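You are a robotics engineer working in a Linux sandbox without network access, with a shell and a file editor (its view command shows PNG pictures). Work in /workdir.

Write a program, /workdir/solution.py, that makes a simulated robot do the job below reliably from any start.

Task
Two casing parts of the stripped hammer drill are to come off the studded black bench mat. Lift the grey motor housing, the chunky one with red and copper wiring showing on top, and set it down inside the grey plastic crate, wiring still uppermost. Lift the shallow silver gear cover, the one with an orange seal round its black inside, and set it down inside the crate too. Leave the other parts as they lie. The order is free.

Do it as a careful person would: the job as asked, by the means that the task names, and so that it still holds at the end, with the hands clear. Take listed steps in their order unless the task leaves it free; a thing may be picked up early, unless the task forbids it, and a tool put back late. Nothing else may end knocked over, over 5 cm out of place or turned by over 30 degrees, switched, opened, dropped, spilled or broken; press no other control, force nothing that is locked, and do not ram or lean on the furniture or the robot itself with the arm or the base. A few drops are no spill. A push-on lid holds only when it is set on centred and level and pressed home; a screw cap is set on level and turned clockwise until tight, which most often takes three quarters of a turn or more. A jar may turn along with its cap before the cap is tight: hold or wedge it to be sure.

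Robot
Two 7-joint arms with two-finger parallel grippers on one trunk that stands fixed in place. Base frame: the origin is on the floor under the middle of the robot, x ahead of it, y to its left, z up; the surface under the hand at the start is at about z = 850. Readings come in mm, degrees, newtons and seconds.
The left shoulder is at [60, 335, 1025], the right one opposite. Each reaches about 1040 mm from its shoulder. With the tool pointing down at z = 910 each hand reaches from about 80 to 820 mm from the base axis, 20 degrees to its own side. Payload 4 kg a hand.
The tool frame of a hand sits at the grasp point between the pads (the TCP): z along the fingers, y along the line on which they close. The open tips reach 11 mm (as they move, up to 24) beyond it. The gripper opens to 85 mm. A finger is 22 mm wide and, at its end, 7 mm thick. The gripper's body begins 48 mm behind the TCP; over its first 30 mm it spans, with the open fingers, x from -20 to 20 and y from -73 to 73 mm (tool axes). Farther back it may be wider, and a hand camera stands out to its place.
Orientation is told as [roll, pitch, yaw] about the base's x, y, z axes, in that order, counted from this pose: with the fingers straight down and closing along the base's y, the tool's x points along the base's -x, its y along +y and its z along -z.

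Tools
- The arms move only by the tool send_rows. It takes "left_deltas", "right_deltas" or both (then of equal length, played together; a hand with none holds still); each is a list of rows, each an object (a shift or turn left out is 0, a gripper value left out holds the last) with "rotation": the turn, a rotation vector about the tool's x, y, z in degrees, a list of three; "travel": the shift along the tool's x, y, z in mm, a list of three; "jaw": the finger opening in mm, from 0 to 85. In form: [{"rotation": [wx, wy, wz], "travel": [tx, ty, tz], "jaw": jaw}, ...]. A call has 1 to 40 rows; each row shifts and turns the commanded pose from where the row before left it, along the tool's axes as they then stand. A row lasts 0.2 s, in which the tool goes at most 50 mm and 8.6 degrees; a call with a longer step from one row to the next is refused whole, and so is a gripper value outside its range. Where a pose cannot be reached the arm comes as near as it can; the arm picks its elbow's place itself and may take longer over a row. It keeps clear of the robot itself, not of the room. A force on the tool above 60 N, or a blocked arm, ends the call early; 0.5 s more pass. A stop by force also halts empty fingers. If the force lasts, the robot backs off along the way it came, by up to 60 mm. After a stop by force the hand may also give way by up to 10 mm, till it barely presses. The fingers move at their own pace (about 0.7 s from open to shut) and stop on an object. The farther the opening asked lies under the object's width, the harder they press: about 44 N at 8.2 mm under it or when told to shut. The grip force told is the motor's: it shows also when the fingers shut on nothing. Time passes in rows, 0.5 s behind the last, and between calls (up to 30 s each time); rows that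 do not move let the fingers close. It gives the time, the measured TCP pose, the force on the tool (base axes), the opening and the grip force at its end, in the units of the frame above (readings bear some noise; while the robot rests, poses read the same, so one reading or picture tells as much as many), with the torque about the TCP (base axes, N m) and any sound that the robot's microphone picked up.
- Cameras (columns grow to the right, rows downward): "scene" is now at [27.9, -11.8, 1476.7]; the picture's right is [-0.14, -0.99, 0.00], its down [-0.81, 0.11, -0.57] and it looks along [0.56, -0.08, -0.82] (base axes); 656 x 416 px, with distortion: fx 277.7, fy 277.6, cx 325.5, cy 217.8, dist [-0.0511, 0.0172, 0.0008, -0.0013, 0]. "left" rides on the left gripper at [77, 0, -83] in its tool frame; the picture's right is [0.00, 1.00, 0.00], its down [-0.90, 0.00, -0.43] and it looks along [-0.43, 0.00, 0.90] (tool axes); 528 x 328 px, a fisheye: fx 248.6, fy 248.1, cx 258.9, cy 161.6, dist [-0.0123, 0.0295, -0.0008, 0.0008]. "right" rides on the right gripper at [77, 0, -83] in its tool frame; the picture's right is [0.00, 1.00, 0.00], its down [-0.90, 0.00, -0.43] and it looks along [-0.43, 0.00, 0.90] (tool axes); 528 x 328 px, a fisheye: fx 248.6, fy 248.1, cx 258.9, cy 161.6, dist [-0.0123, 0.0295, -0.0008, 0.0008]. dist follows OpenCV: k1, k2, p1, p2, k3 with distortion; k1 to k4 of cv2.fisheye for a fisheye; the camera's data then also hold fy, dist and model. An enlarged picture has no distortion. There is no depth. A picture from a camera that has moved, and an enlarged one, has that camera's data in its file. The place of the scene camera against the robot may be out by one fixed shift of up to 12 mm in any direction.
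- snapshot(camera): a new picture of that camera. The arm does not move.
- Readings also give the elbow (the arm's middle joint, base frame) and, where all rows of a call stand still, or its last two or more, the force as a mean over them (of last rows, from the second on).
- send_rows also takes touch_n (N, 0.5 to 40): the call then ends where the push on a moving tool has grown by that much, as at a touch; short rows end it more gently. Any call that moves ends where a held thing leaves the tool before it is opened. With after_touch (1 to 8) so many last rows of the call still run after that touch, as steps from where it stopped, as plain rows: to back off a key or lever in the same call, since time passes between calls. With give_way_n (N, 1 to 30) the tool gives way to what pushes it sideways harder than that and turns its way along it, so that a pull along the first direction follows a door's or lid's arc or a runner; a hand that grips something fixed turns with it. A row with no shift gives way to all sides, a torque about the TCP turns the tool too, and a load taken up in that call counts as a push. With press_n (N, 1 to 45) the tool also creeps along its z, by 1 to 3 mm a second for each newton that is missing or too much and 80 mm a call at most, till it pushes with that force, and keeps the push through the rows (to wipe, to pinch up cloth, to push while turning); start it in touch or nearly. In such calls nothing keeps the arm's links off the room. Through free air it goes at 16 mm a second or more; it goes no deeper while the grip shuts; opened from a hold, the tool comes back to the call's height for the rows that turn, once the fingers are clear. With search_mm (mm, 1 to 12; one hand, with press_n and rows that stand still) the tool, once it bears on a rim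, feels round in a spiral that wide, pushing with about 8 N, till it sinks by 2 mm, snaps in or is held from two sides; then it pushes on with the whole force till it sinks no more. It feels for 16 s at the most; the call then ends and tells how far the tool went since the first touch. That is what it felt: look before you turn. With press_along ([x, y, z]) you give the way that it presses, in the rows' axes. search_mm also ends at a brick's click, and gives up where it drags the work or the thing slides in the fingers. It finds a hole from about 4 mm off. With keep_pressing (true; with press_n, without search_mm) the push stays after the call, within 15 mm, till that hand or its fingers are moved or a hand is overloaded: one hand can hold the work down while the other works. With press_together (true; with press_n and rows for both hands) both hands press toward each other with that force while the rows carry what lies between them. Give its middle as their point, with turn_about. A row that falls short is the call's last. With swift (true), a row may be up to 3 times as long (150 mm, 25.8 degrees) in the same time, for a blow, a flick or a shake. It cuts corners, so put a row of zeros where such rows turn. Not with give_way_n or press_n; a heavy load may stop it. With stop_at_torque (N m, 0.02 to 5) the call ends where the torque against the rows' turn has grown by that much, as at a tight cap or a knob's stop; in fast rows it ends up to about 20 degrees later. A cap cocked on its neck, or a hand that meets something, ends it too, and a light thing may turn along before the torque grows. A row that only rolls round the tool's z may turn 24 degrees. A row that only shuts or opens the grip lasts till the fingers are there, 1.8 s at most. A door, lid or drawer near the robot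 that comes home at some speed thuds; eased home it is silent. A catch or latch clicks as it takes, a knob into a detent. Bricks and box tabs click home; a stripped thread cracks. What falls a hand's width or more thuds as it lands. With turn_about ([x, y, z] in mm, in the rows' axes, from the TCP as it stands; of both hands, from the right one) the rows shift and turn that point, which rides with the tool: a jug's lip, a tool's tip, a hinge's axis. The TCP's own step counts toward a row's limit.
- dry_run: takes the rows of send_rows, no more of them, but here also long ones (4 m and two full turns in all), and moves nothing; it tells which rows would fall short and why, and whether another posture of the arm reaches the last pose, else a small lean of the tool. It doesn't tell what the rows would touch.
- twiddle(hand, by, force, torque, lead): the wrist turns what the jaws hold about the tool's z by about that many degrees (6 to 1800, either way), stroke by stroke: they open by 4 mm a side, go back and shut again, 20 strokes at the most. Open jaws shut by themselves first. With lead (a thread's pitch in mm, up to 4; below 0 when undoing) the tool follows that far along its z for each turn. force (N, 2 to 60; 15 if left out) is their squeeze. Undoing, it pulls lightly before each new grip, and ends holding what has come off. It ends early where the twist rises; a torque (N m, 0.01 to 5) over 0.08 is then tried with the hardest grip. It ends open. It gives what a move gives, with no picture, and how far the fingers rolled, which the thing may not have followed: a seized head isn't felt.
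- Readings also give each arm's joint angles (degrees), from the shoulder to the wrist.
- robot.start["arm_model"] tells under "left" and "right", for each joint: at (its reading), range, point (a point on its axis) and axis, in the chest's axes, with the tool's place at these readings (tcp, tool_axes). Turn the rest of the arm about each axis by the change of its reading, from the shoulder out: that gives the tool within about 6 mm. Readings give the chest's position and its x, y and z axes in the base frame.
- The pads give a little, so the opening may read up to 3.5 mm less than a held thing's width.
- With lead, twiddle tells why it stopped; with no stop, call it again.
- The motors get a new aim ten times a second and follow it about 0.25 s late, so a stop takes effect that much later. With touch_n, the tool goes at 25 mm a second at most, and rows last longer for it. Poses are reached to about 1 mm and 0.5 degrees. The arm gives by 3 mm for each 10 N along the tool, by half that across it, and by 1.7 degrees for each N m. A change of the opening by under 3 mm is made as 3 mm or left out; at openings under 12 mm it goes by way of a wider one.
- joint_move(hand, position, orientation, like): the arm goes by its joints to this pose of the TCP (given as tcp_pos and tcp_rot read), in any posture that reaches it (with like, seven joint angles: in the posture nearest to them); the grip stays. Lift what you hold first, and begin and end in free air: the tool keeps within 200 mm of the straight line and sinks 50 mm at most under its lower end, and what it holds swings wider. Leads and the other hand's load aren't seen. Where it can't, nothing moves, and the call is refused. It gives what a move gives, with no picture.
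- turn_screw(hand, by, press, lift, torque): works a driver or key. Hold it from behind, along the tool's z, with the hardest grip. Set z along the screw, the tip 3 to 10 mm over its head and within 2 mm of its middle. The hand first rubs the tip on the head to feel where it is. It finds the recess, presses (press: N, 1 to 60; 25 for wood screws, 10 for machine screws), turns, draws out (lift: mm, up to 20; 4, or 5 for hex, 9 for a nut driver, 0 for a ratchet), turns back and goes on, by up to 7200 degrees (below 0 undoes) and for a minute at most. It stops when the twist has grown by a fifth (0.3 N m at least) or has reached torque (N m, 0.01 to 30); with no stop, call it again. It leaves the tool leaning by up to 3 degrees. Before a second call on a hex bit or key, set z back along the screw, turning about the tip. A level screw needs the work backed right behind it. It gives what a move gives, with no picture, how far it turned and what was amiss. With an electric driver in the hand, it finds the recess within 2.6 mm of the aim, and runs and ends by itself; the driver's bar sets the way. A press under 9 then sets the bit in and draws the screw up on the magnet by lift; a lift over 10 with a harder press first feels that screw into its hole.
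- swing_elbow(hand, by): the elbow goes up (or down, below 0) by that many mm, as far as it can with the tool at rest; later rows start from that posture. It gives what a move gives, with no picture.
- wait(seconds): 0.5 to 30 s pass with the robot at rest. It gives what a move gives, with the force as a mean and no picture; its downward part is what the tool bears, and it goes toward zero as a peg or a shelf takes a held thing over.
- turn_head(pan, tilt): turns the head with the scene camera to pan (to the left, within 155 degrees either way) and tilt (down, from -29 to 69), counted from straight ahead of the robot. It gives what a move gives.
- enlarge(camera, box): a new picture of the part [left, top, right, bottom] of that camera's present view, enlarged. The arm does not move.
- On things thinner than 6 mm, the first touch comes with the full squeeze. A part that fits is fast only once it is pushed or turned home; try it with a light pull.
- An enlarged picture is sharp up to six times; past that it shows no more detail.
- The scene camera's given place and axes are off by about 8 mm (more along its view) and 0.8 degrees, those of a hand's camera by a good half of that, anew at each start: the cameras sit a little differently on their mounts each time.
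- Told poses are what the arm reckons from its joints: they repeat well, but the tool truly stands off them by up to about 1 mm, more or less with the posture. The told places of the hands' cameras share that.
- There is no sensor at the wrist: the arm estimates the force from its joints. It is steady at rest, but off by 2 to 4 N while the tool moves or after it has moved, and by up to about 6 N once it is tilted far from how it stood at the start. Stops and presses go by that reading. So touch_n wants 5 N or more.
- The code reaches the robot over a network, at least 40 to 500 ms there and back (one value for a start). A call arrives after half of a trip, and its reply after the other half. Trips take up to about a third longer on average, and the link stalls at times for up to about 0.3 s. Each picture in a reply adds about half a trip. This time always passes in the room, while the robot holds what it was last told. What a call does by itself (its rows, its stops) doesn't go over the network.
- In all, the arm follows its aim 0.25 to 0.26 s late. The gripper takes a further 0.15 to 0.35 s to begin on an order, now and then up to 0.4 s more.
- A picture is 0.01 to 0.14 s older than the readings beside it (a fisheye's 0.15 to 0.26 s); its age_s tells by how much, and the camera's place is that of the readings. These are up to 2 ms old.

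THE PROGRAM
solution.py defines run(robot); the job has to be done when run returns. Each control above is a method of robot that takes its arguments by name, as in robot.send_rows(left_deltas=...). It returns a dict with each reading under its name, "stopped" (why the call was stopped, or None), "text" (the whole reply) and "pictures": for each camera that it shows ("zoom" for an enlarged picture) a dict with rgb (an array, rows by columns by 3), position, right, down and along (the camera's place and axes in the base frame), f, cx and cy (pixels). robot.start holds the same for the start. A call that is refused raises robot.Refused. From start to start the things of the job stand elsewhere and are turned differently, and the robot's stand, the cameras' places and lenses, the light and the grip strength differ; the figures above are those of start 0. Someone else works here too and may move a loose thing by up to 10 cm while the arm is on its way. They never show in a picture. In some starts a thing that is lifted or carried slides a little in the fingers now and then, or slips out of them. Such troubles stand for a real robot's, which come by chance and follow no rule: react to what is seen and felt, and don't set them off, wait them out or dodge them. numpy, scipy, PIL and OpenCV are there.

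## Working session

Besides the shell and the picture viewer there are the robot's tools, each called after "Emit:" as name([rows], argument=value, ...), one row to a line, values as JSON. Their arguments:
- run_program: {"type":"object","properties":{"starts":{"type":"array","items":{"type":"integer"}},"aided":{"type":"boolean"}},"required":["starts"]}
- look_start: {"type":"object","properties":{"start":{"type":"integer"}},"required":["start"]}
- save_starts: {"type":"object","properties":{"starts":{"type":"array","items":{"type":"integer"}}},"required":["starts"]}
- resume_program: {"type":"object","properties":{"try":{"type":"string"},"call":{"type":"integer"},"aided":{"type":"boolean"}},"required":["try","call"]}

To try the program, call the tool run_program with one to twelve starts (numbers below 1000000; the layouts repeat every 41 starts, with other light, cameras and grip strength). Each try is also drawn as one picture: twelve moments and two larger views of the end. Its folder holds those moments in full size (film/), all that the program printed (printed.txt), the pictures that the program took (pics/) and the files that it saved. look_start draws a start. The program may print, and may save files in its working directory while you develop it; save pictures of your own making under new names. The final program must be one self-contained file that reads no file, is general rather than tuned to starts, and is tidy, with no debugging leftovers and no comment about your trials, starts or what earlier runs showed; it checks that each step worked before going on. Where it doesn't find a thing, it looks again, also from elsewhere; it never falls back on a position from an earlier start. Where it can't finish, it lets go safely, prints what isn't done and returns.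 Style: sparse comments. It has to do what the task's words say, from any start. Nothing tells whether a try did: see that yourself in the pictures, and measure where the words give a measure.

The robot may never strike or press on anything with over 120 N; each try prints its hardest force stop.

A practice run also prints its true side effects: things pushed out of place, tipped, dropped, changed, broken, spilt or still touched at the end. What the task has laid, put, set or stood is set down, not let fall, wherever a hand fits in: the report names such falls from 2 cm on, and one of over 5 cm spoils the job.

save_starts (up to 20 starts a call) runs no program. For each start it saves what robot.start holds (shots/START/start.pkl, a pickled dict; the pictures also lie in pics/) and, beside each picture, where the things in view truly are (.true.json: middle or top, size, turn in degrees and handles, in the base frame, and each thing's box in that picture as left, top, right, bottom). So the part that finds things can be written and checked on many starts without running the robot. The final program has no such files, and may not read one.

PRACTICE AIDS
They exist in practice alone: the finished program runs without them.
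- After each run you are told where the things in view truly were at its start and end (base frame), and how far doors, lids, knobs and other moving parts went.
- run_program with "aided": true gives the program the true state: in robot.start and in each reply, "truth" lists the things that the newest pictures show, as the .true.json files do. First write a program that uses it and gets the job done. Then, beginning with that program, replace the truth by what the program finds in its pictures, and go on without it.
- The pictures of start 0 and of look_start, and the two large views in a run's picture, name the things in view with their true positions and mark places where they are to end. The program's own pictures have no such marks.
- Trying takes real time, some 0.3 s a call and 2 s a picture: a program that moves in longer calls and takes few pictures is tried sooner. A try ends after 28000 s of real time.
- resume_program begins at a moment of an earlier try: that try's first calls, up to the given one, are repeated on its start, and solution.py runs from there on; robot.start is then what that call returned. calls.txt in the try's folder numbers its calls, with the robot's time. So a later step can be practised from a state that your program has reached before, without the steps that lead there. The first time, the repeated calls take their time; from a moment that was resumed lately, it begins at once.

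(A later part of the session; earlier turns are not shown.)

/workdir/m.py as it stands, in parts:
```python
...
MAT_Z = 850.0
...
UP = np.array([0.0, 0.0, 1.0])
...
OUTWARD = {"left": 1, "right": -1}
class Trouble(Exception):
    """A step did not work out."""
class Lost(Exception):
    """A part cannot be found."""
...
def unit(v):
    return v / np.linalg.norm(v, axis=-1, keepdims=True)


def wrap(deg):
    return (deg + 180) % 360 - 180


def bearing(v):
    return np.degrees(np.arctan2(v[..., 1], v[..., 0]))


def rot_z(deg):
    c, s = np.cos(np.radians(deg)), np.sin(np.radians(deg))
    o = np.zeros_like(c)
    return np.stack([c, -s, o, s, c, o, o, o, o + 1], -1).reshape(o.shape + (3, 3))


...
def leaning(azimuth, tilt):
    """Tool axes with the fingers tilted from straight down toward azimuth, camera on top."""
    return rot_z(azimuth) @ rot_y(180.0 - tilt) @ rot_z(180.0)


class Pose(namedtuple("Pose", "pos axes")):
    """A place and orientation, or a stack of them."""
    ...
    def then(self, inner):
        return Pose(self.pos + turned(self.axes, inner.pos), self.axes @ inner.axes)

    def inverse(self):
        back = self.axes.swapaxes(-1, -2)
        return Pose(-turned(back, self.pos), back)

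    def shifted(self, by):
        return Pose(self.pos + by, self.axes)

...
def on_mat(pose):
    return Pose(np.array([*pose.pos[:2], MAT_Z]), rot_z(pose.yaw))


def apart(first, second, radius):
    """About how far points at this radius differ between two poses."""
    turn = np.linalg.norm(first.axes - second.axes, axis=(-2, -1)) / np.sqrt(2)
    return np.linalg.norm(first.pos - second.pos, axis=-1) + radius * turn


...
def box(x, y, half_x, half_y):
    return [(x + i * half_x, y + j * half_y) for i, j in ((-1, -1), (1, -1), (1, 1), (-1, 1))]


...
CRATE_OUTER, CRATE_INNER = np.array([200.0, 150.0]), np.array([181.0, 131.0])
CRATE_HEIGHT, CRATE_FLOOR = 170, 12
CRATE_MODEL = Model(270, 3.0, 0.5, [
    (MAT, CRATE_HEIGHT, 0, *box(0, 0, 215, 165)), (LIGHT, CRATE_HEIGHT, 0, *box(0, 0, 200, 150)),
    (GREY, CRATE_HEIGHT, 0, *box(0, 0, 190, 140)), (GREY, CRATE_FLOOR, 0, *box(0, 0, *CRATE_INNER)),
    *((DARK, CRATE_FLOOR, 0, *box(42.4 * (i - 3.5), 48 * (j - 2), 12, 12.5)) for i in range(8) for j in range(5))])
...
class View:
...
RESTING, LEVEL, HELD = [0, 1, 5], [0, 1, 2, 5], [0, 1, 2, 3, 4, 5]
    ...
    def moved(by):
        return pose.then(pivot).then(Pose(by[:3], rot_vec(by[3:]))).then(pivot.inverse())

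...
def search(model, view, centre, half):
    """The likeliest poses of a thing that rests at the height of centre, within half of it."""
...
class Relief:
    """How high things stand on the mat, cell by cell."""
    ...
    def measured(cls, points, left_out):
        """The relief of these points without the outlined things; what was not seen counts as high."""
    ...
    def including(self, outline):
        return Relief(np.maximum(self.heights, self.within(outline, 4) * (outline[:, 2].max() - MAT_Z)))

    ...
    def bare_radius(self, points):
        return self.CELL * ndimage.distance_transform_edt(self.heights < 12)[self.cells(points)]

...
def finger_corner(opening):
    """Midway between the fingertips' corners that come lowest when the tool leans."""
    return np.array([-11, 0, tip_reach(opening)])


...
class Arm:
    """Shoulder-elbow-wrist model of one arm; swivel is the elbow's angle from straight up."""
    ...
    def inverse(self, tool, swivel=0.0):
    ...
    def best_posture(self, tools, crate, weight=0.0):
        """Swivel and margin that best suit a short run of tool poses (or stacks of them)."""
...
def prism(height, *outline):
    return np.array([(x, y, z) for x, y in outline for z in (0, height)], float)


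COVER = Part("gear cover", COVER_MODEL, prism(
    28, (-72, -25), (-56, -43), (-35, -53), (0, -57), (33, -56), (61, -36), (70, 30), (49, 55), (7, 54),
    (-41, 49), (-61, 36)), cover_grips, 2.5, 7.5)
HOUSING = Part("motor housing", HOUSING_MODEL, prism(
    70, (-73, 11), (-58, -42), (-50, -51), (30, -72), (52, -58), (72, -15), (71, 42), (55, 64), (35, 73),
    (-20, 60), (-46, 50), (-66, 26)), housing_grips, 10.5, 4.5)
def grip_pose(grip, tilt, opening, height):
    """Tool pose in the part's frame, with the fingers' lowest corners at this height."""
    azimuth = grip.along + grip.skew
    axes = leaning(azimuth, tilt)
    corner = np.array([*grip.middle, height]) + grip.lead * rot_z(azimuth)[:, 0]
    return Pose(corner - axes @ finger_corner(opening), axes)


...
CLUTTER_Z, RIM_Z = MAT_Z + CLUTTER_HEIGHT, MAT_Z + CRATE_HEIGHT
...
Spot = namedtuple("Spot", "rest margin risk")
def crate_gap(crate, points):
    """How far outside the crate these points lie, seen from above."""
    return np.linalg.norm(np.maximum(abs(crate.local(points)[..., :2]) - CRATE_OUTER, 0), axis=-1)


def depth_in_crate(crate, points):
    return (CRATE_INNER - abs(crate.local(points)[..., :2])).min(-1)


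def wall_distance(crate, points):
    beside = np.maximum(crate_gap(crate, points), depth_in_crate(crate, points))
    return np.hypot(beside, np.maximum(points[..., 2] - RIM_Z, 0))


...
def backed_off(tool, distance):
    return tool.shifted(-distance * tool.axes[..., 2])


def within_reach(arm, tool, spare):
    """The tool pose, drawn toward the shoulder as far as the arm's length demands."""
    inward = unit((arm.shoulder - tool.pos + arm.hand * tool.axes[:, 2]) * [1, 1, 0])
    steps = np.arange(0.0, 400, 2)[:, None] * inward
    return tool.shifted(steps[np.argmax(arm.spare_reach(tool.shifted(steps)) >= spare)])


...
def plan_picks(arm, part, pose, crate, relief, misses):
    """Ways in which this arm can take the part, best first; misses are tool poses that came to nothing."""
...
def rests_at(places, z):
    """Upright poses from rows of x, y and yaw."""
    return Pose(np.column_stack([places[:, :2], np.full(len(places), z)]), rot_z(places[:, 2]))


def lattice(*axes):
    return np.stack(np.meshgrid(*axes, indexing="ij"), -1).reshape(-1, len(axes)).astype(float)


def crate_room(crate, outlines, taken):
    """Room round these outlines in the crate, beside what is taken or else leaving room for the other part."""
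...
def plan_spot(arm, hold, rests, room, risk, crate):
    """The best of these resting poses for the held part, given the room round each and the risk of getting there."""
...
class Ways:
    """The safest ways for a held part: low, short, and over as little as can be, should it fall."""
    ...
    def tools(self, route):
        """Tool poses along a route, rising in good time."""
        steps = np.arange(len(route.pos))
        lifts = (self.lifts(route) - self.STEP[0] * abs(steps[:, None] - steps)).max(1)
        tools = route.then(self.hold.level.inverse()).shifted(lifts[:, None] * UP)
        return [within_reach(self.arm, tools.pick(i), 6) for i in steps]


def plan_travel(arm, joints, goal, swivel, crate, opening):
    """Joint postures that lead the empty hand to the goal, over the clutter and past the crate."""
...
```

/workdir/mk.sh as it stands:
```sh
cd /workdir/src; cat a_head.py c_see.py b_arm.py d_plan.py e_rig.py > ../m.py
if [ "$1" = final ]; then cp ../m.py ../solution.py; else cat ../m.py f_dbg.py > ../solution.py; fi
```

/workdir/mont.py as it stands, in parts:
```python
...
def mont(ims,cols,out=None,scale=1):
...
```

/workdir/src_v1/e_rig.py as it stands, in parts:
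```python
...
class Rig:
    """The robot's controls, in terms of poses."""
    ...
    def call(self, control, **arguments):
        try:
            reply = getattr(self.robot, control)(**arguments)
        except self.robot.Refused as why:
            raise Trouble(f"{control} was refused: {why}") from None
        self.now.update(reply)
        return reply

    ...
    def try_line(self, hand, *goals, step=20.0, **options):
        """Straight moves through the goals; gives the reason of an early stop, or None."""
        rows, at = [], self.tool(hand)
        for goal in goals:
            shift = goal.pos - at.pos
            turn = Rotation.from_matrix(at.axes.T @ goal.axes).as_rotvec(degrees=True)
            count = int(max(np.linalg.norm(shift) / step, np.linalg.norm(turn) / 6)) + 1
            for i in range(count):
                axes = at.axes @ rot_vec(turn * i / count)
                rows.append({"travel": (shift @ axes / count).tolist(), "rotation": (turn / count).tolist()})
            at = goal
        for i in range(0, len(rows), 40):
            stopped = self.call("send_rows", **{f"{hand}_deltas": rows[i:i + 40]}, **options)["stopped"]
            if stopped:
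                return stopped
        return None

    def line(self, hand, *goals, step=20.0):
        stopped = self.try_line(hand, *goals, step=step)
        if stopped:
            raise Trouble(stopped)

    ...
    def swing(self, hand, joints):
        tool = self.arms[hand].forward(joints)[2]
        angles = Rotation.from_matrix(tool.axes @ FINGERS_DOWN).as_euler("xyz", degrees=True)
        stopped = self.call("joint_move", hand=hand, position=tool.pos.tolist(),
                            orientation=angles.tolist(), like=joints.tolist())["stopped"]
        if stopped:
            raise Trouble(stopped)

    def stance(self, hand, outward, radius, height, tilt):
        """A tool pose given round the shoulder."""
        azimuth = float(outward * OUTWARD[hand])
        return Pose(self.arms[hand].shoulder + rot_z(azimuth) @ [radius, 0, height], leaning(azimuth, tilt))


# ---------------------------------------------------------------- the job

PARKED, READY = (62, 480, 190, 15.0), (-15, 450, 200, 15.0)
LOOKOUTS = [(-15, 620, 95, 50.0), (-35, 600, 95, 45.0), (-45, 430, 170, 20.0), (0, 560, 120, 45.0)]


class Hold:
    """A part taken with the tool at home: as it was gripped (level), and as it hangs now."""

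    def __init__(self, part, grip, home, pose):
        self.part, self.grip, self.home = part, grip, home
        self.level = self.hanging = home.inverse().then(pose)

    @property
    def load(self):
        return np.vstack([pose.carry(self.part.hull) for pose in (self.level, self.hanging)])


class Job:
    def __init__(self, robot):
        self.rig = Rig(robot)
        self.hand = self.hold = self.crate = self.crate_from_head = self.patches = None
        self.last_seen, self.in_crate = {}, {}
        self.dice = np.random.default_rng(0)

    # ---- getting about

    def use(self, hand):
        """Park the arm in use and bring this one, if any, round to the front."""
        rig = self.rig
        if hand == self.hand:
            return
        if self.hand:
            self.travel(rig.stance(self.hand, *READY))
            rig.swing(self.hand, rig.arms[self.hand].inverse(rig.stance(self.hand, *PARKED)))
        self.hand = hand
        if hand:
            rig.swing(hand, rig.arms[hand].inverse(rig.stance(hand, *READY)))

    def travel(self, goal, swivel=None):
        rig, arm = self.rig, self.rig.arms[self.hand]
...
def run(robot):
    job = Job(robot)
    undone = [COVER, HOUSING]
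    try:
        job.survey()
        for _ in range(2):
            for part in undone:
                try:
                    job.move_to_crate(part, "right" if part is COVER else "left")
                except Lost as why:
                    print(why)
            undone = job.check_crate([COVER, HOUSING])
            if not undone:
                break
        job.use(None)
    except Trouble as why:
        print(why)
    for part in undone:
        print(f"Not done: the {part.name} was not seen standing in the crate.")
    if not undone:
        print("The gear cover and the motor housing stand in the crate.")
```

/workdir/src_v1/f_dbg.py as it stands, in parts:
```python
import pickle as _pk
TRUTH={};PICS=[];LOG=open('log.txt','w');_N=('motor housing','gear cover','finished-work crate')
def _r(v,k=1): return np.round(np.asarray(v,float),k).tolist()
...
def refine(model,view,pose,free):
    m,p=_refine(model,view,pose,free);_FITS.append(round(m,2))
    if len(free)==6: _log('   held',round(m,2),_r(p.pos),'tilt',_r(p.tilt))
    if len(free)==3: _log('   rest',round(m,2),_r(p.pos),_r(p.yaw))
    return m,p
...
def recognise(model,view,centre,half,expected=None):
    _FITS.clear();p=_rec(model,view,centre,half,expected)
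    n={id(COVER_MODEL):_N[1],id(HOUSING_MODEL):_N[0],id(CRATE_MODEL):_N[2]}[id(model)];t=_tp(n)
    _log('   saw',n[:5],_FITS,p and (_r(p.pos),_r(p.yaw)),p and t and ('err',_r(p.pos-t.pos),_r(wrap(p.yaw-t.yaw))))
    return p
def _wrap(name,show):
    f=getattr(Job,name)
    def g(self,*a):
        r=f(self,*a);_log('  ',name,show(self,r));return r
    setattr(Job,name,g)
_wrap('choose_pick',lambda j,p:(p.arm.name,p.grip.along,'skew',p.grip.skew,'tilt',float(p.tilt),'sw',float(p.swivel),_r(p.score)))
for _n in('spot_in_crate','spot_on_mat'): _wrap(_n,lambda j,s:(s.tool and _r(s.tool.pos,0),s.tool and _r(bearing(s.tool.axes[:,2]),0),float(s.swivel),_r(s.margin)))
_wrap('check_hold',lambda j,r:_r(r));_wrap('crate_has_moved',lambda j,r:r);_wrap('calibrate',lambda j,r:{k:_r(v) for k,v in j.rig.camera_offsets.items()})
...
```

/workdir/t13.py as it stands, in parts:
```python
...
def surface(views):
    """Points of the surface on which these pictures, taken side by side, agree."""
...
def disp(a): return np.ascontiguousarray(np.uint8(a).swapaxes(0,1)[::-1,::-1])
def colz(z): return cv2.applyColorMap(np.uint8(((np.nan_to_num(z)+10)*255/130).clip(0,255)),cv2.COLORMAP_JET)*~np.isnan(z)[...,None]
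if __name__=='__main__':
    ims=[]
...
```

View /workdir/v/a.png

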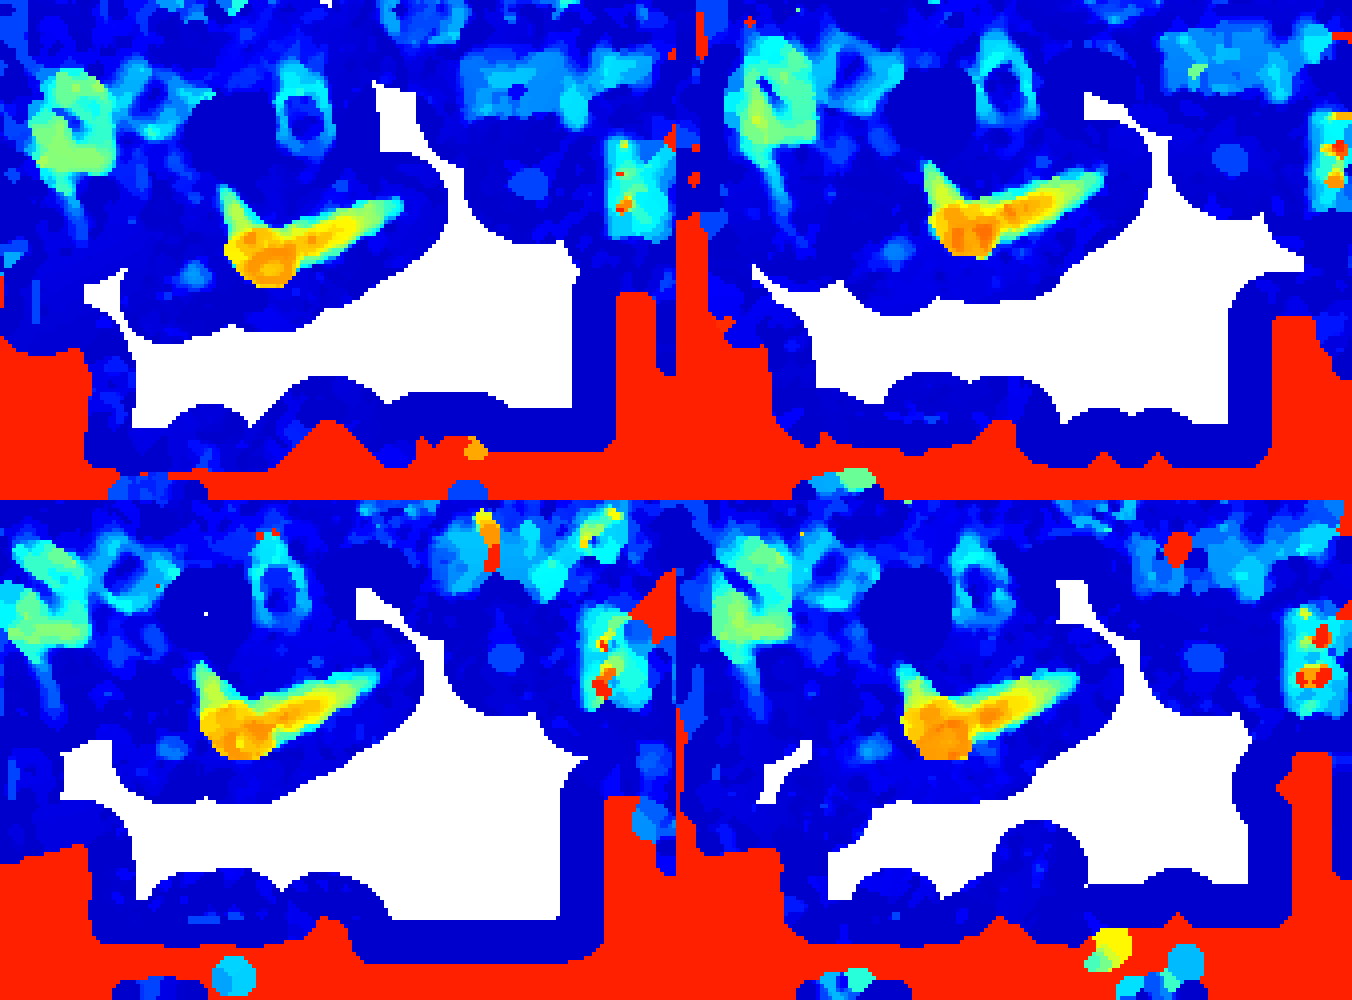

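```bash
cd /workdir && python - <<'E'
s=open('src/e_rig.py').read()
head=s[:s.index('# ---------------------------------------------------------------- the job')]
head=head.replace('''        if stopped:
            raise Trouble(stopped)

    def jaws''','''        if stopped or apart(self.tool(hand), goals[-1], 100) > 15:
            raise Trouble(stopped or "the arm fell short")

    def jaws''')
open('src/e_rig.py','w').write(head+'''# ---------------------------------------------------------------- the job

PARKED, READY, NEAR = (62, 480, 190, 15.0), (-15, 450, 200, 15.0), (-40, 350, 200, 22.0)
LOOKOUTS = [(-15, 620, 95, 50.0), (-35, 600, 95, 45.0), NEAR, (0, 560, 120, 45.0)]
PARTS = (COVER, HOUSING)


class Hold:
    """A part taken with the tool at home: as it was gripped (level), and as it hangs now."""

    def __init__(self, part, grip, home, pose):
        self.part, self.grip, self.home = part, grip, home
        self.level = self.hanging = home.inverse().then(pose)

    @property
    def load(self):
        return np.vstack([pose.carry(self.part.hull) for pose in (self.level, self.hanging)])


class Job:
    def __init__(self, robot):
        self.rig = Rig(robot)
        self.hand = self.hold = self.crate = self.crate_from_head = self.bench = None
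        self.last_seen, self.misses = {}, []

    @property
    def arm(self):
        return self.rig.arms[self.hand]

    @property
    def tool(self):
        return self.rig.tool(self.hand)

    def other_outline(self, part):
        other = HOUSING if part is COVER else COVER
        return self.last_seen[other.name].carry(other.hull) if other.name in self.last_seen else None

    def relief(self, part):
        other = self.other_outline(part)
        return self.bench if other is None else self.bench.including(other)

    def in_crate(self, pose):
        return depth_in_crate(self.crate, pose.pos) > 0

    def note(self, part, pose):
        self.last_seen[part.name] = on_mat(pose).shifted(CRATE_FLOOR * self.in_crate(pose) * UP)
        return self.last_seen[part.name]

    # ---- getting about

    def use(self, hand):
        """Park the arm in use and bring this one, if any, round to the front."""
        rig = self.rig
        if hand == self.hand:
            return
        if self.hand:
            self.travel(rig.stance(self.hand, *READY))
            rig.swing(self.hand, self.arm.inverse(rig.stance(self.hand, *PARKED)))
        self.hand = hand
        if hand:
            rig.swing(hand, self.arm.inverse(rig.stance(hand, *READY)))

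    def travel(self, goal, swivel=None):
        rig = self.rig
        if swivel is None:
            swivel = self.arm.best_posture([goal], self.crate)[0]
        for joints in plan_travel(self.arm, rig.joints(self.hand), goal, swivel, self.crate, rig.opening(self.hand)):
            rig.swing(self.hand, joints)

    def withdraw(self):
        """Raise the empty hand clear of the part, the clutter and the crate's walls."""
        tool = self.tool
        height = np.clip(tool.pos[2] + 30, CLUTTER_Z + 25, CLUTTER_Z + 70)
        if crate_gap(self.crate, tool.pos) < 30:
            height = RIM_Z + 50
        if tool.pos[2] < height:
            self.rig.line(self.hand, within_reach(self.arm, tool.shifted(28 * UP), 2),
                          within_reach(self.arm, tool.shifted(max(height - tool.pos[2], 40) * UP), 20))

    # ---- looking

    def survey(self):
        """Find the crate and the parts, and measure what else lies on the bench."""
        rig = self.rig
        for hand, arm in rig.arms.items():
            rig.line(hand, rig.tool(hand).shifted(max(1200 - rig.tool(hand).pos[2], 1) * UP), step=40)
            rig.swing(hand, arm.inverse(rig.stance(hand, *PARKED)))
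        for pan, tilt in ((-8, 52), (-30, 56), (20, 56), (-15, 62)):
            rig.call("turn_head", pan=pan, tilt=tilt)
            self.crate_from_head = recognise(CRATE_MODEL, rig.view("scene"), np.array([500, 0, MAT_Z]), 560)
            if self.crate_from_head is not None:
                break
        else:
            raise Trouble("the crate was not found")
        self.crate, points = on_mat(self.crate_from_head), []
        for hand, part in (("left", HOUSING), ("right", COVER)):
            self.use(hand)
            points += [self.scan(stance) for stance in (READY, NEAR, LOOKOUTS[0])]
            self.look_for(part, rig.view(hand))
        self.crate = on_mat(recognise(CRATE_MODEL, self.view_crate(), self.crate.pos, 130) or self.crate)
        outlines = [self.last_seen[part.name].carry(part.hull) for part in PARTS if part.name in self.last_seen]
        outlines.append(self.crate.carry(prism(0, *box(0, 0, *CRATE_OUTER))))
        self.bench = Relief.measured(np.vstack(points), outlines)

    def scan(self, stance):
        tool, views = self.rig.stance(self.hand, *stance), []
        sideways = tool.axes[:, 1] * OUTWARD[self.hand] - [0.3, 0, 0]
        self.travel(tool.shifted(75 * sideways))
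        for offset in (75, 25, 0):
            self.rig.line(self.hand, tool.shifted(offset * sideways), step=30)
            views.insert(0, self.rig.view(self.hand))
        return surface(views)

    def view_down_on(self, place):
        azimuth = bearing(place - self.arm.shoulder)
        self.travel(within_reach(self.arm, Pose(place + rot_z(azimuth) @ [20, 0, 370], leaning(azimuth, 20.0)), 30))
        return self.rig.view(self.hand)

    def view_crate(self):
        self.use("left" if self.crate.pos[1] > 0 else "right")
        return self.view_down_on(self.crate.pos)

    def crate_has_moved(self):
        """Look at the crate again, and follow it if it has been moved."""
        view, before = self.rig.view("scene"), self.crate_from_head
        kept, now = refine(CRATE_MODEL, view, before, RESTING)
        if kept < 0.6:
            match, pose = max((refine(CRATE_MODEL, view, guess, RESTING)
                               for guess in search(CRATE_MODEL, view, before.pos, 130)), key=lambda fit: fit[0])
            if match > kept + 0.1:
                kept, now = match, pose
        now = Pose(now.pos, rot_z(before.yaw + wrap(2 * (now.yaw - before.yaw)) / 2))
        if kept < 0.4 or apart(before, now, 200) < 10:
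            return False
        change = now.then(before.inverse())
        self.last_seen = {name: change.then(pose) if self.in_crate(pose) else pose
                          for name, pose in self.last_seen.items()}
        self.crate, self.crate_from_head = on_mat(change.then(self.crate)), now
        return True

    def see(self, part):
        """The part's pose near where it was last seen, by the hand's camera as it stands, or None."""
        expected = self.last_seen[part.name]
        pose = recognise(part.model, self.rig.view(self.hand), expected.pos, 140, expected)
        if pose is not None:
            self.note(part, pose)
        return pose

    def look_for(self, part, view):
        """Whether the part shows anywhere in this view."""
        ahead = view.eye.pos + view.eye.axes[:, 2] * (MAT_Z - view.eye.pos[2]) / view.eye.axes[2, 2]
        pose = recognise(part.model, view, ahead, 330)
        return pose is not None and self.note(part, pose)

    def find(self, part):
        """Where the part stands: look where it was last seen, then in the crate and all over the bench."""
        if part.name in self.last_seen and (
                self.see(part) or self.look_for(part, self.view_down_on(self.last_seen[part.name].pos))):
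            return self.last_seen[part.name]
        if self.look_for(part, self.view_crate()):
            return self.last_seen[part.name]
        for hand in sorted(OUTWARD, key=lambda hand: hand != self.hand):
            self.use(hand)
            for lookout in LOOKOUTS:
                self.travel(self.rig.stance(hand, *lookout))
                if self.look_for(part, self.rig.view(hand)):
                    return self.last_seen[part.name]
        raise Lost(f"the {part.name} is nowhere to be seen upright")

    def calibrate(self, part):
        """Find the hand camera's true place from three looks at the part with the wrist rolled."""
        rig, hover = self.rig, self.tool
        rows, sums = [], []
        for roll in (-45.0, 45.0, 0.0):
            rig.try_line(self.hand, Pose(hover.pos, hover.axes @ rot_z(roll)))
            view, expected = rig.view(self.hand), self.last_seen[part.name]
            pose = recognise(part.model, view, expected.pos, 140, expected)
            if pose is not None:
                self.note(part, pose)
                rows.append(np.hstack([-view.eye.axes, np.eye(3)[:, :2]]))
                sums.append(pose.pos - MAT_Z * UP)
        if len(rows) == 3:
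            rows, sums = np.vstack(rows), np.concatenate(sums)
            solved = np.linalg.lstsq(rows, sums, rcond=None)[0]
            if abs(rows @ solved - sums).max() < 2:
                rig.camera_offsets[self.hand] = solved[:3]

    # ---- where to put a part

    def spot_in_crate(self, arm, hold, ways=None):
        rests = self.crate.then(rests_at(lattice(range(-120, 121, 10), range(-70, 71, 10), range(0, 360, 10)),
                                         CRATE_FLOOR))
        other = self.other_outline(hold.part)
        shared = other is not None and depth_in_crate(self.crate, other.mean(0)) > 0
        room = crate_room(self.crate, rests.then(hold.level.inverse()).carry(hold.load), other if shared else None)
        risk = np.zeros(len(room)) if ways is None else ways.risk(rests)
        if not shared:
            risk = risk + 0.15 * (rests.pos[:, 1] - self.crate.pos[1]) * (1 if hold.part is COVER else -1)
        return plan_spot(arm, hold, rests, room, risk, self.crate)

    def spot_on_mat(self, ways, urge):
        """A bare place where the part can be taken anew; urge draws it toward the crate."""
        rests = rests_at(lattice(range(290, 900, 20), range(-500, 450, 20), range(0, 360, 15)), MAT_Z)
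        room = np.minimum(ways.relief.bare_radius(rests.pos), crate_gap(self.crate, rests.pos) - 25) - 90
        pull = urge * np.linalg.norm(rests.pos - self.crate.pos, axis=1)
        spot = plan_spot(self.arm, self.hold, rests, room, ways.risk(rests) + pull, self.crate)
        return spot._replace(risk=ways.risk(spot.rest)) if spot.rest else spot

    def ways(self):
        return Ways(self.arm, self.hold, self.tool, self.crate, self.relief(self.hold.part))

    def next_spot(self, ways):
        """The place in the crate, or one on the way there if a new grip from there will do better."""
        hold = self.hold
        spot = self.spot_in_crate(self.arm, hold, ways)
        if spot.margin < 12 or (hold.part is HOUSING and hold.home.tilt < 149):
            halfway = self.spot_on_mat(ways, 1.0)
            if (halfway.margin > 4 and (halfway.risk < spot.risk or spot.margin < 4)
                    and apart(halfway.rest, hold.home.then(hold.level), 100) > 150):
                return halfway
        if spot.margin < 4:
            raise Trouble(f"this grip finds no room for the {hold.part.name} in the crate")
        return spot

    def nearest_spot(self, ways):
        home = on_mat(self.hold.home.then(self.hold.level))
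        spot = self.spot_on_mat(ways, 0.1)
        return spot if spot.margin > 4 and spot.risk < 3 * ways.risk(home) else Spot(home, 0, 0)

    # ---- taking a part

    def choose_pick(self, part, pose):
        """The pick that is easiest to make and then to bring into the crate."""
        rated = []
        for hand, arm in self.rig.arms.items():
            for pick in plan_picks(arm, part, pose, self.crate, self.relief(part), self.misses)[:1]:
                grip = pick.grip._replace(skew=0)
                hold = Hold(part, grip, pose.then(grip_pose(grip, pick.tilt, grip.width, grip.floor)), pose)
                room = self.spot_in_crate(arm, hold).margin
                rated.append((pick.score + np.clip(room, 0, 25) + 5 * (hand == self.hand), pick))
        if not rated:
            raise Trouble(f"the {part.name} is out of reach")
        return max(rated, key=lambda r: r[0])[1]

    def approach(self, part):
        """Bring the open fingers right over the grip, following the part if it is moved meanwhile."""
        rig = self.rig
        for _ in range(5):
            pose = self.last_seen[part.name]
            pick = self.choose_pick(part, pose)
            grip, hand = pick.grip, pick.arm.name
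            over = grip_pose(grip, pick.tilt, grip.opening, grip.floor + 28)
            self.use(hand)
            self.travel(backed_off(pose.then(over), 85), pick.swivel)
            rig.jaws(hand, grip.opening)
            if hand not in rig.camera_offsets:
                self.calibrate(part)
            for close in (False, True, True):
                if self.see(part) is None:
                    break
                before, pose = pose, self.last_seen[part.name]
                if hand not in rig.camera_offsets or apart(before, pose, 70) > (8 if close else 25):
                    break
                if close and apart(pose.then(over), self.tool, 30) < 2.5:
                    return pick, pose
                rig.line(hand, pose.then(over), step=12)
            self.withdraw()
            self.find(part)
        raise Trouble(f"the hand could not be brought over the {part.name}")

    def grasp(self, part, pick, pose):
        """Feel down to the depth of the grip and shut the fingers there."""
        rig, hand, grip = self.rig, self.hand, pick.grip

        def at(opening, height):
            return pose.then(grip_pose(grip, pick.tilt, opening, height))

        self.misses.append(at(grip.width, grip.floor))
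        rig.line(hand, at(grip.opening, grip.floor + 22))
        for _ in range(2):
            rig.try_line(hand, at(grip.opening, grip.floor - 14), step=2, touch_n=6)
            depth = pose.inverse().then(self.tool).carry(finger_corner(grip.opening)[None])[0, 2]
            if depth < grip.floor + 3.5:
                break
        if abs(depth - grip.floor) > 4.5:
            raise Trouble(f"the fingers did not seat on the {part.name}")
        rig.line(hand, at(grip.width, depth + (1.5 if grip.skew else -3)))
        rig.jaws(hand, 0)

    def take(self, part):
        """Grip the part, after turning it on the spot if need be."""
        rig = self.rig
        for _ in range(5):
            pick, pose = self.approach(part)
            grip = pick.grip
            self.grasp(part, pick, pose)
            if not grip.skew:
                break
            pivot = Pose(np.array([*grip.middle, 0]), np.eye(3))
            self.note(part, pose.then(pivot).then(Pose(np.zeros(3), rot_z(float(grip.skew)))).then(pivot.inverse()))
            rig.jaws(self.hand, grip.width + 12)
            self.withdraw()
            self.find(part)
        else:
            raise Trouble(f"the {part.name} would not turn")
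        if abs(rig.opening(self.hand) - grip.width) > 3 or self.see(part) is None:
            raise Trouble(f"the fingers did not shut well on the {part.name}")
        self.hold = Hold(part, grip, self.tool, self.last_seen[part.name])

    def holds(self):
        return (self.hold is not None and self.rig.now[f"{self.hand}_grip_force"] > 8
                and self.rig.opening(self.hand) > 0.4 * self.hold.grip.width)

    def check_hold(self):
        """See how the part hangs now; gives how far it has sunk in the fingers."""
        hold, view = self.hold, self.rig.view(self.hand)
        if not self.holds():
            raise Trouble(f"the {hold.part.name} slipped out of the fingers")
        match, pose = refine(hold.part.model, view, view.tool.then(hold.hanging), HELD)
        hanging = view.tool.inverse().then(pose)
        if match > 0.6 * hold.part.model.least_match and apart(hanging, hold.level, 0) < 45:
            hold.hanging = hanging
        return (view.tool.then(hold.level).pos - view.tool.then(hold.hanging).pos)[2]

    # ---- carrying it and putting it down

    def carry(self, ways, spot, fussy):
        """Carry the part to above the spot, with looks at hold and crate on the way; tells if it got there."""
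        rig, hold, route = self.rig, self.hold, ways.route(spot.rest)
        if apart(self.tool, hold.home, 0) < 5:
            rig.line(self.hand, within_reach(self.arm, hold.home.shifted(35 * UP), 2), step=12)
        outside = crate_gap(self.crate, route.carry(hold.part.hull)).min(-1) > 12
        brink, last, done = max(np.argmin(np.append(outside, False)) - 1, 0), len(outside) - 1, 0
        for stop in sorted({0, *range(brink, 3, -9), last}):
            rig.line(self.hand, *ways.tools(route)[done:stop + 1], step=26)
            done, loose = stop + 1, self.check_hold() > hold.part.sag
            if self.in_crate(spot.rest) and stop >= brink and self.crate_has_moved():
                return False
            if loose and fussy and stop < last:
                raise Trouble(f"the {hold.part.name} has slid in the fingers")
        return True

    def set_down(self, rest):
        """Lower the part till the surface bears it, and let go."""
        rig, hand, hold = self.rig, self.hand, self.hold
        tool = rest.then(hold.level.inverse())
        drop = rest.pos[2] - tool.carry(hold.load)[:, 2].min()
        rig.line(hand, within_reach(self.arm, tool.shifted((drop + 30) * UP), 2))
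        for _ in range(2):
            rig.try_line(hand, tool, tool.shifted(-20 * UP), step=4, touch_n=hold.part.weight + 5)
            if not self.holds():
                raise Trouble(f"the {hold.part.name} slipped out of the fingers")
            if self.tool.pos[2] < tool.pos[2] + 12:
                break
            self.check_hold()
            if self.tool.carry(hold.load)[:, 2].min() < rest.pos[2] + 10:
                break
            rig.line(hand, self.tool.shifted(10 * UP))
        else:
            raise Trouble(f"something is in the way of the {hold.part.name}")
        self.release()

    def release(self):
        opening = max(self.rig.opening(self.hand) + 10, 22)
        if self.hold is not None:
            self.note(self.hold.part, self.tool.then(self.hold.level))
            opening, self.hold = self.hold.grip.opening, None
        self.rig.jaws(self.hand, min(opening, 85))
        self.withdraw()

    def deliver(self, fussy):
        for _ in range(3):
            ways = self.ways()
            spot = self.next_spot(ways)
            self.misses = []
            if self.carry(ways, spot, fussy):
                return self.set_down(spot.rest)
        raise Trouble("the crate keeps moving")

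    def let_go(self):
        """After trouble: set down what is still held, and get the hand clear."""
        try:
            if self.holds() and apart(self.tool, self.hold.home, 0) > 5:
                ways = self.ways()
                spot = self.nearest_spot(ways)
                self.carry(ways, spot, False)
                return self.set_down(spot.rest)
        except Trouble as why:
            print(why)
            if self.holds():
                self.rig.try_line(self.hand, self.tool.shifted(-260 * UP), step=4, touch_n=self.hold.part.weight + 5)
        self.release()

    def move_to_crate(self, part):
        for attempt in range(14):
            try:
                if (attempt or part.name not in self.last_seen) and self.in_crate(self.find(part)):
                    return
                self.take(part)
                self.deliver(fussy=attempt < 9)
            except Trouble as why:
                print(f"{part.name}: {why}")
                self.let_go()

    def not_in_crate(self):
        view, floor = self.view_crate(), self.crate.pos + CRATE_FLOOR * UP
        poses = [recognise(part.model, view, floor, 200, self.last_seen.get(part.name)) for part in PARTS]
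        return [part for part, pose in zip(PARTS, poses) if pose is None or not self.in_crate(pose)]


def run(robot):
    job, undone = Job(robot), PARTS
    try:
        job.survey()
        for _ in range(2):
            for part in undone:
                try:
                    job.move_to_crate(part)
                except Lost as why:
                    print(why)
            undone = job.not_in_crate()
            if not undone:
                break
        job.use(None)
    except Trouble as why:
        print(why)
    for part in undone:
        print(f"Not done: the {part.name} was not seen standing in the crate.")
    if not undone:
        print("The gear cover and the motor housing stand in the crate.")
''')
s=open('src/f_dbg.py').read()
s=s.replace("""for _n in('spot_in_crate','spot_on_mat'): _wrap(_n,lambda j,s:(s.tool and _r(s.tool.pos,0),s.tool and _r(bearing(s.tool.axes[:,2]),0),float(s.swivel),_r(s.margin)))""",
"""for _n in('spot_in_crate','spot_on_mat','next_spot','nearest_spot'): _wrap(_n,lambda j,s:(s.rest and _r(s.rest.pos,0),s.rest and _r(s.rest.yaw,0),'m',_r(s.margin),'risk',_r(s.risk)))
_wrap('survey',lambda j,r:np.save('bench.npy',j.bench.heights))""")
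open('src/f_dbg.py','w').write(s)
E
sh mk.sh
cat > t15.py <<'E'
# offline plan over all layouts
from vt import *
from t4 import load,pose
from t13 import disp,colz
import sys
from multiprocessing import Pool
class FakeRig:
    def __init__(s,st): s.arms={h:Arm(st,h) for h in OUTWARD};s.t=None
    def tool(s,h): return s.t
def bench(T):
    pts=pickle.load(open('runs/032_start0/surf.pkl','rb'));_,T0=load(0)
    out=[pose(T0[p.name]).carry(p.hull) for p in PARTS]+[pose(T0['finished-work crate']).carry(prism(0,*box(0,0,*CRATE_OUTER)))]
    R=Relief.measured(pts,out);H=R.heights.copy();P=R.PLACES
    H[(P[...,0]<560)&(P[...,0]>190)&(P[...,1]<220)&(P[...,1]>-600)&(H>95)]=0
    d=(pose(T['motor housing']).pos-pose(T0['motor housing']).pos)[:2]/8
    return Relief(ndimage.shift(H,d,order=0,mode='nearest'))
def one(s):
    st,T=load(s)
    if 'motor housing' not in T or 'finished-work crate' not in T or 'gear cover' not in T: return None
    j=Job.__new__(Job);j.rig=FakeRig(st);j.hand='right';j.hold=None;j.misses=[];j.crate=on_mat(pose(T['finished-work crate']));j.bench=bench(T)
    j.last_seen={p.name:on_mat(pose(T[p.name])) for p in PARTS}
    im=cv2.resize(disp(colz(j.bench.heights.T))//2,None,fx=3,fy=3,interpolation=cv2.INTER_NEAREST)
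    px=lambda p:np.int32(np.stack([(650-p[...,1])/8*3,(1100-p[...,0])/8*3],-1))
    cv2.polylines(im,[px(j.crate.carry(prism(0,*box(0,0,*CRATE_OUTER))))],True,(255,255,255),1)
    txt=f'{s:2d}'
    for part in PARTS:
        txt+=' || '
        try:
          for k in range(7):
            p=j.last_seen[part.name];pk=j.choose_pick(part,p);g=pk.grip;j.hand=pk.arm.name
            txt+=f'{j.hand[0]}{pk.tilt:.0f}'
            if g.skew:
                pv=Pose(np.array([*g.middle,0]),np.eye(3));j.note(part,p.then(pv).then(Pose(np.zeros(3),rot_z(g.skew*0.75))).then(pv.inverse()));txt+='s ';continue
            j.rig.t=p.then(grip_pose(g,pk.tilt,g.width,g.floor));j.hold=Hold(part,g,j.rig.t,p)
            t=time.time();w=j.ways();sp=j.next_spot(w);r=w.route(sp.rest);tl=w.tools(r)
            TL=Pose(np.array([t.pos for t in tl]),np.array([t.axes for t in tl]));mg=pk.arm.best_posture([TL],j.crate,part.weight)[1]
            rim=(wall_distance(j.crate,r.carry(part.hull)).min(-1)<5);L=np.linalg.norm(np.diff(r.pos,axis=0),axis=1)
            txt+=f'>({sp.rest.pos[0]:.0f},{sp.rest.pos[1]:.0f}) m{sp.margin:.0f} r{sp.risk:.0f} L{L.sum():.0f} pm{mg.min():.0f} '
            cv2.polylines(im,[px(r.pos)],False,(0,255,255) if part is COVER else (255,128,255),2)
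            for q in(p,sp.rest): cv2.polylines(im,[px(q.carry(part.hull))],True,(0,255,255) if part is COVER else (255,128,255),1)
            for t_,q in zip(tl[::3],r.pos[::3]): cv2.line(im,tuple(px(t_.pos).tolist()),tuple(px(t_.pos-40*unit(t_.axes[:,2]*[1,1,0])).tolist()),(255,255,255),1)
            j.note(part,sp.rest);j.hold=None
            if j.in_crate(sp.rest): break
        except Trouble as e: txt+='TROUBLE '+str(e)
    cv2.putText(im,str(s),(5,25),0,0.8,(255,255,255),2)
    return txt,im[20:350,40:490]
if __name__=='__main__':
    S=[int(a) for a in sys.argv[1:]] or [s for s in range(40) if s!=20]
    R=[r for r in Pool(4).map(one,S) if r]
    for r in R: print(r[0])
    pickle.dump(R,open('v/plans.pkl','wb'));mont.mont([r[1].copy() for r in R[:12]],4,'v/a.png',1)
E
nproc; time OMP_NUM_THREADS=1 python t15.py 0 2 5 8 13 15 19 24 31 35 38 11
```

```text
2
 0 || r42s r32s r34>(360,-420) m31 r294 L606 pm21  || l42>(410,20) m31 r201 L842 pm19 l10>(360,-240) m22 r295 L269 pm15 
 2 || l22>(318,-342) m26 r493 L584 pm12  || l26>(460,-287) m12 r576 L1230 pm2 
 5 || r40s r40>(564,-452) m30 r335 L903 pm11  || l54>(470,-140) m31 r222 L951 pm12 r10>(406,-413) m34 r262 L282 pm58 
 8 || r46s r38s r38>(389,-392) m33 r256 L615 pm21  || l54>(390,60) m33 r203 L846 pm15 l10>(353,-223) m36 r298 L293 pm23 
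13 || r36s r38>(393,-381) m33 r258 L605 pm25  || l54>(390,60) m33 r196 L791 pm12 l10>(379,-210) m32 r285 L301 pm18 
15 || r34>(531,-468) m31 r231 L471 pm13  || l46>(390,-160) m31 r219 L977 pm7 r10>(373,-432) m32 r299 L295 pm35 
19 || r44s r44>(410,-420) m27 r295 L648 pm5  || l54>(450,20) m33 r203 L816 pm14 r10>(410,-250) m31 r279 L362 pm57 
24 || r48s r54>(449,-460) m19 r230 L627 pm3  || l54>(450,-100) m30 r215 L936 pm14 r10>(585,-351) m31 r272 L394 pm39 
31 || r42>(589,-401) m30 r221 L419 pm10  || l54>(470,-100) m32 r216 L911 pm12 r10>(423,-380) m32 r273 L313 pm35 
35 || l32s l40s l40>(252,-323) m28 r265 L595 pm11  || l30>(285,-164) m34 r487 L964 pm15 
38 || r34>(495,-440) m24 r255 L472 pm21  || l42>(390,-120) m30 r215 L992 pm12 r10>(343,-398) m30 r299 L294 pm57 
11 || l48>(432,-336) m30 r256 L511 pm3  || l42>(390,-60) m30 r209 L932 pm12 r10>(286,-396) m31 r361 L381 pm34 
real	1m18.709s
user	1m35.659s
sys	0m10.749s
```

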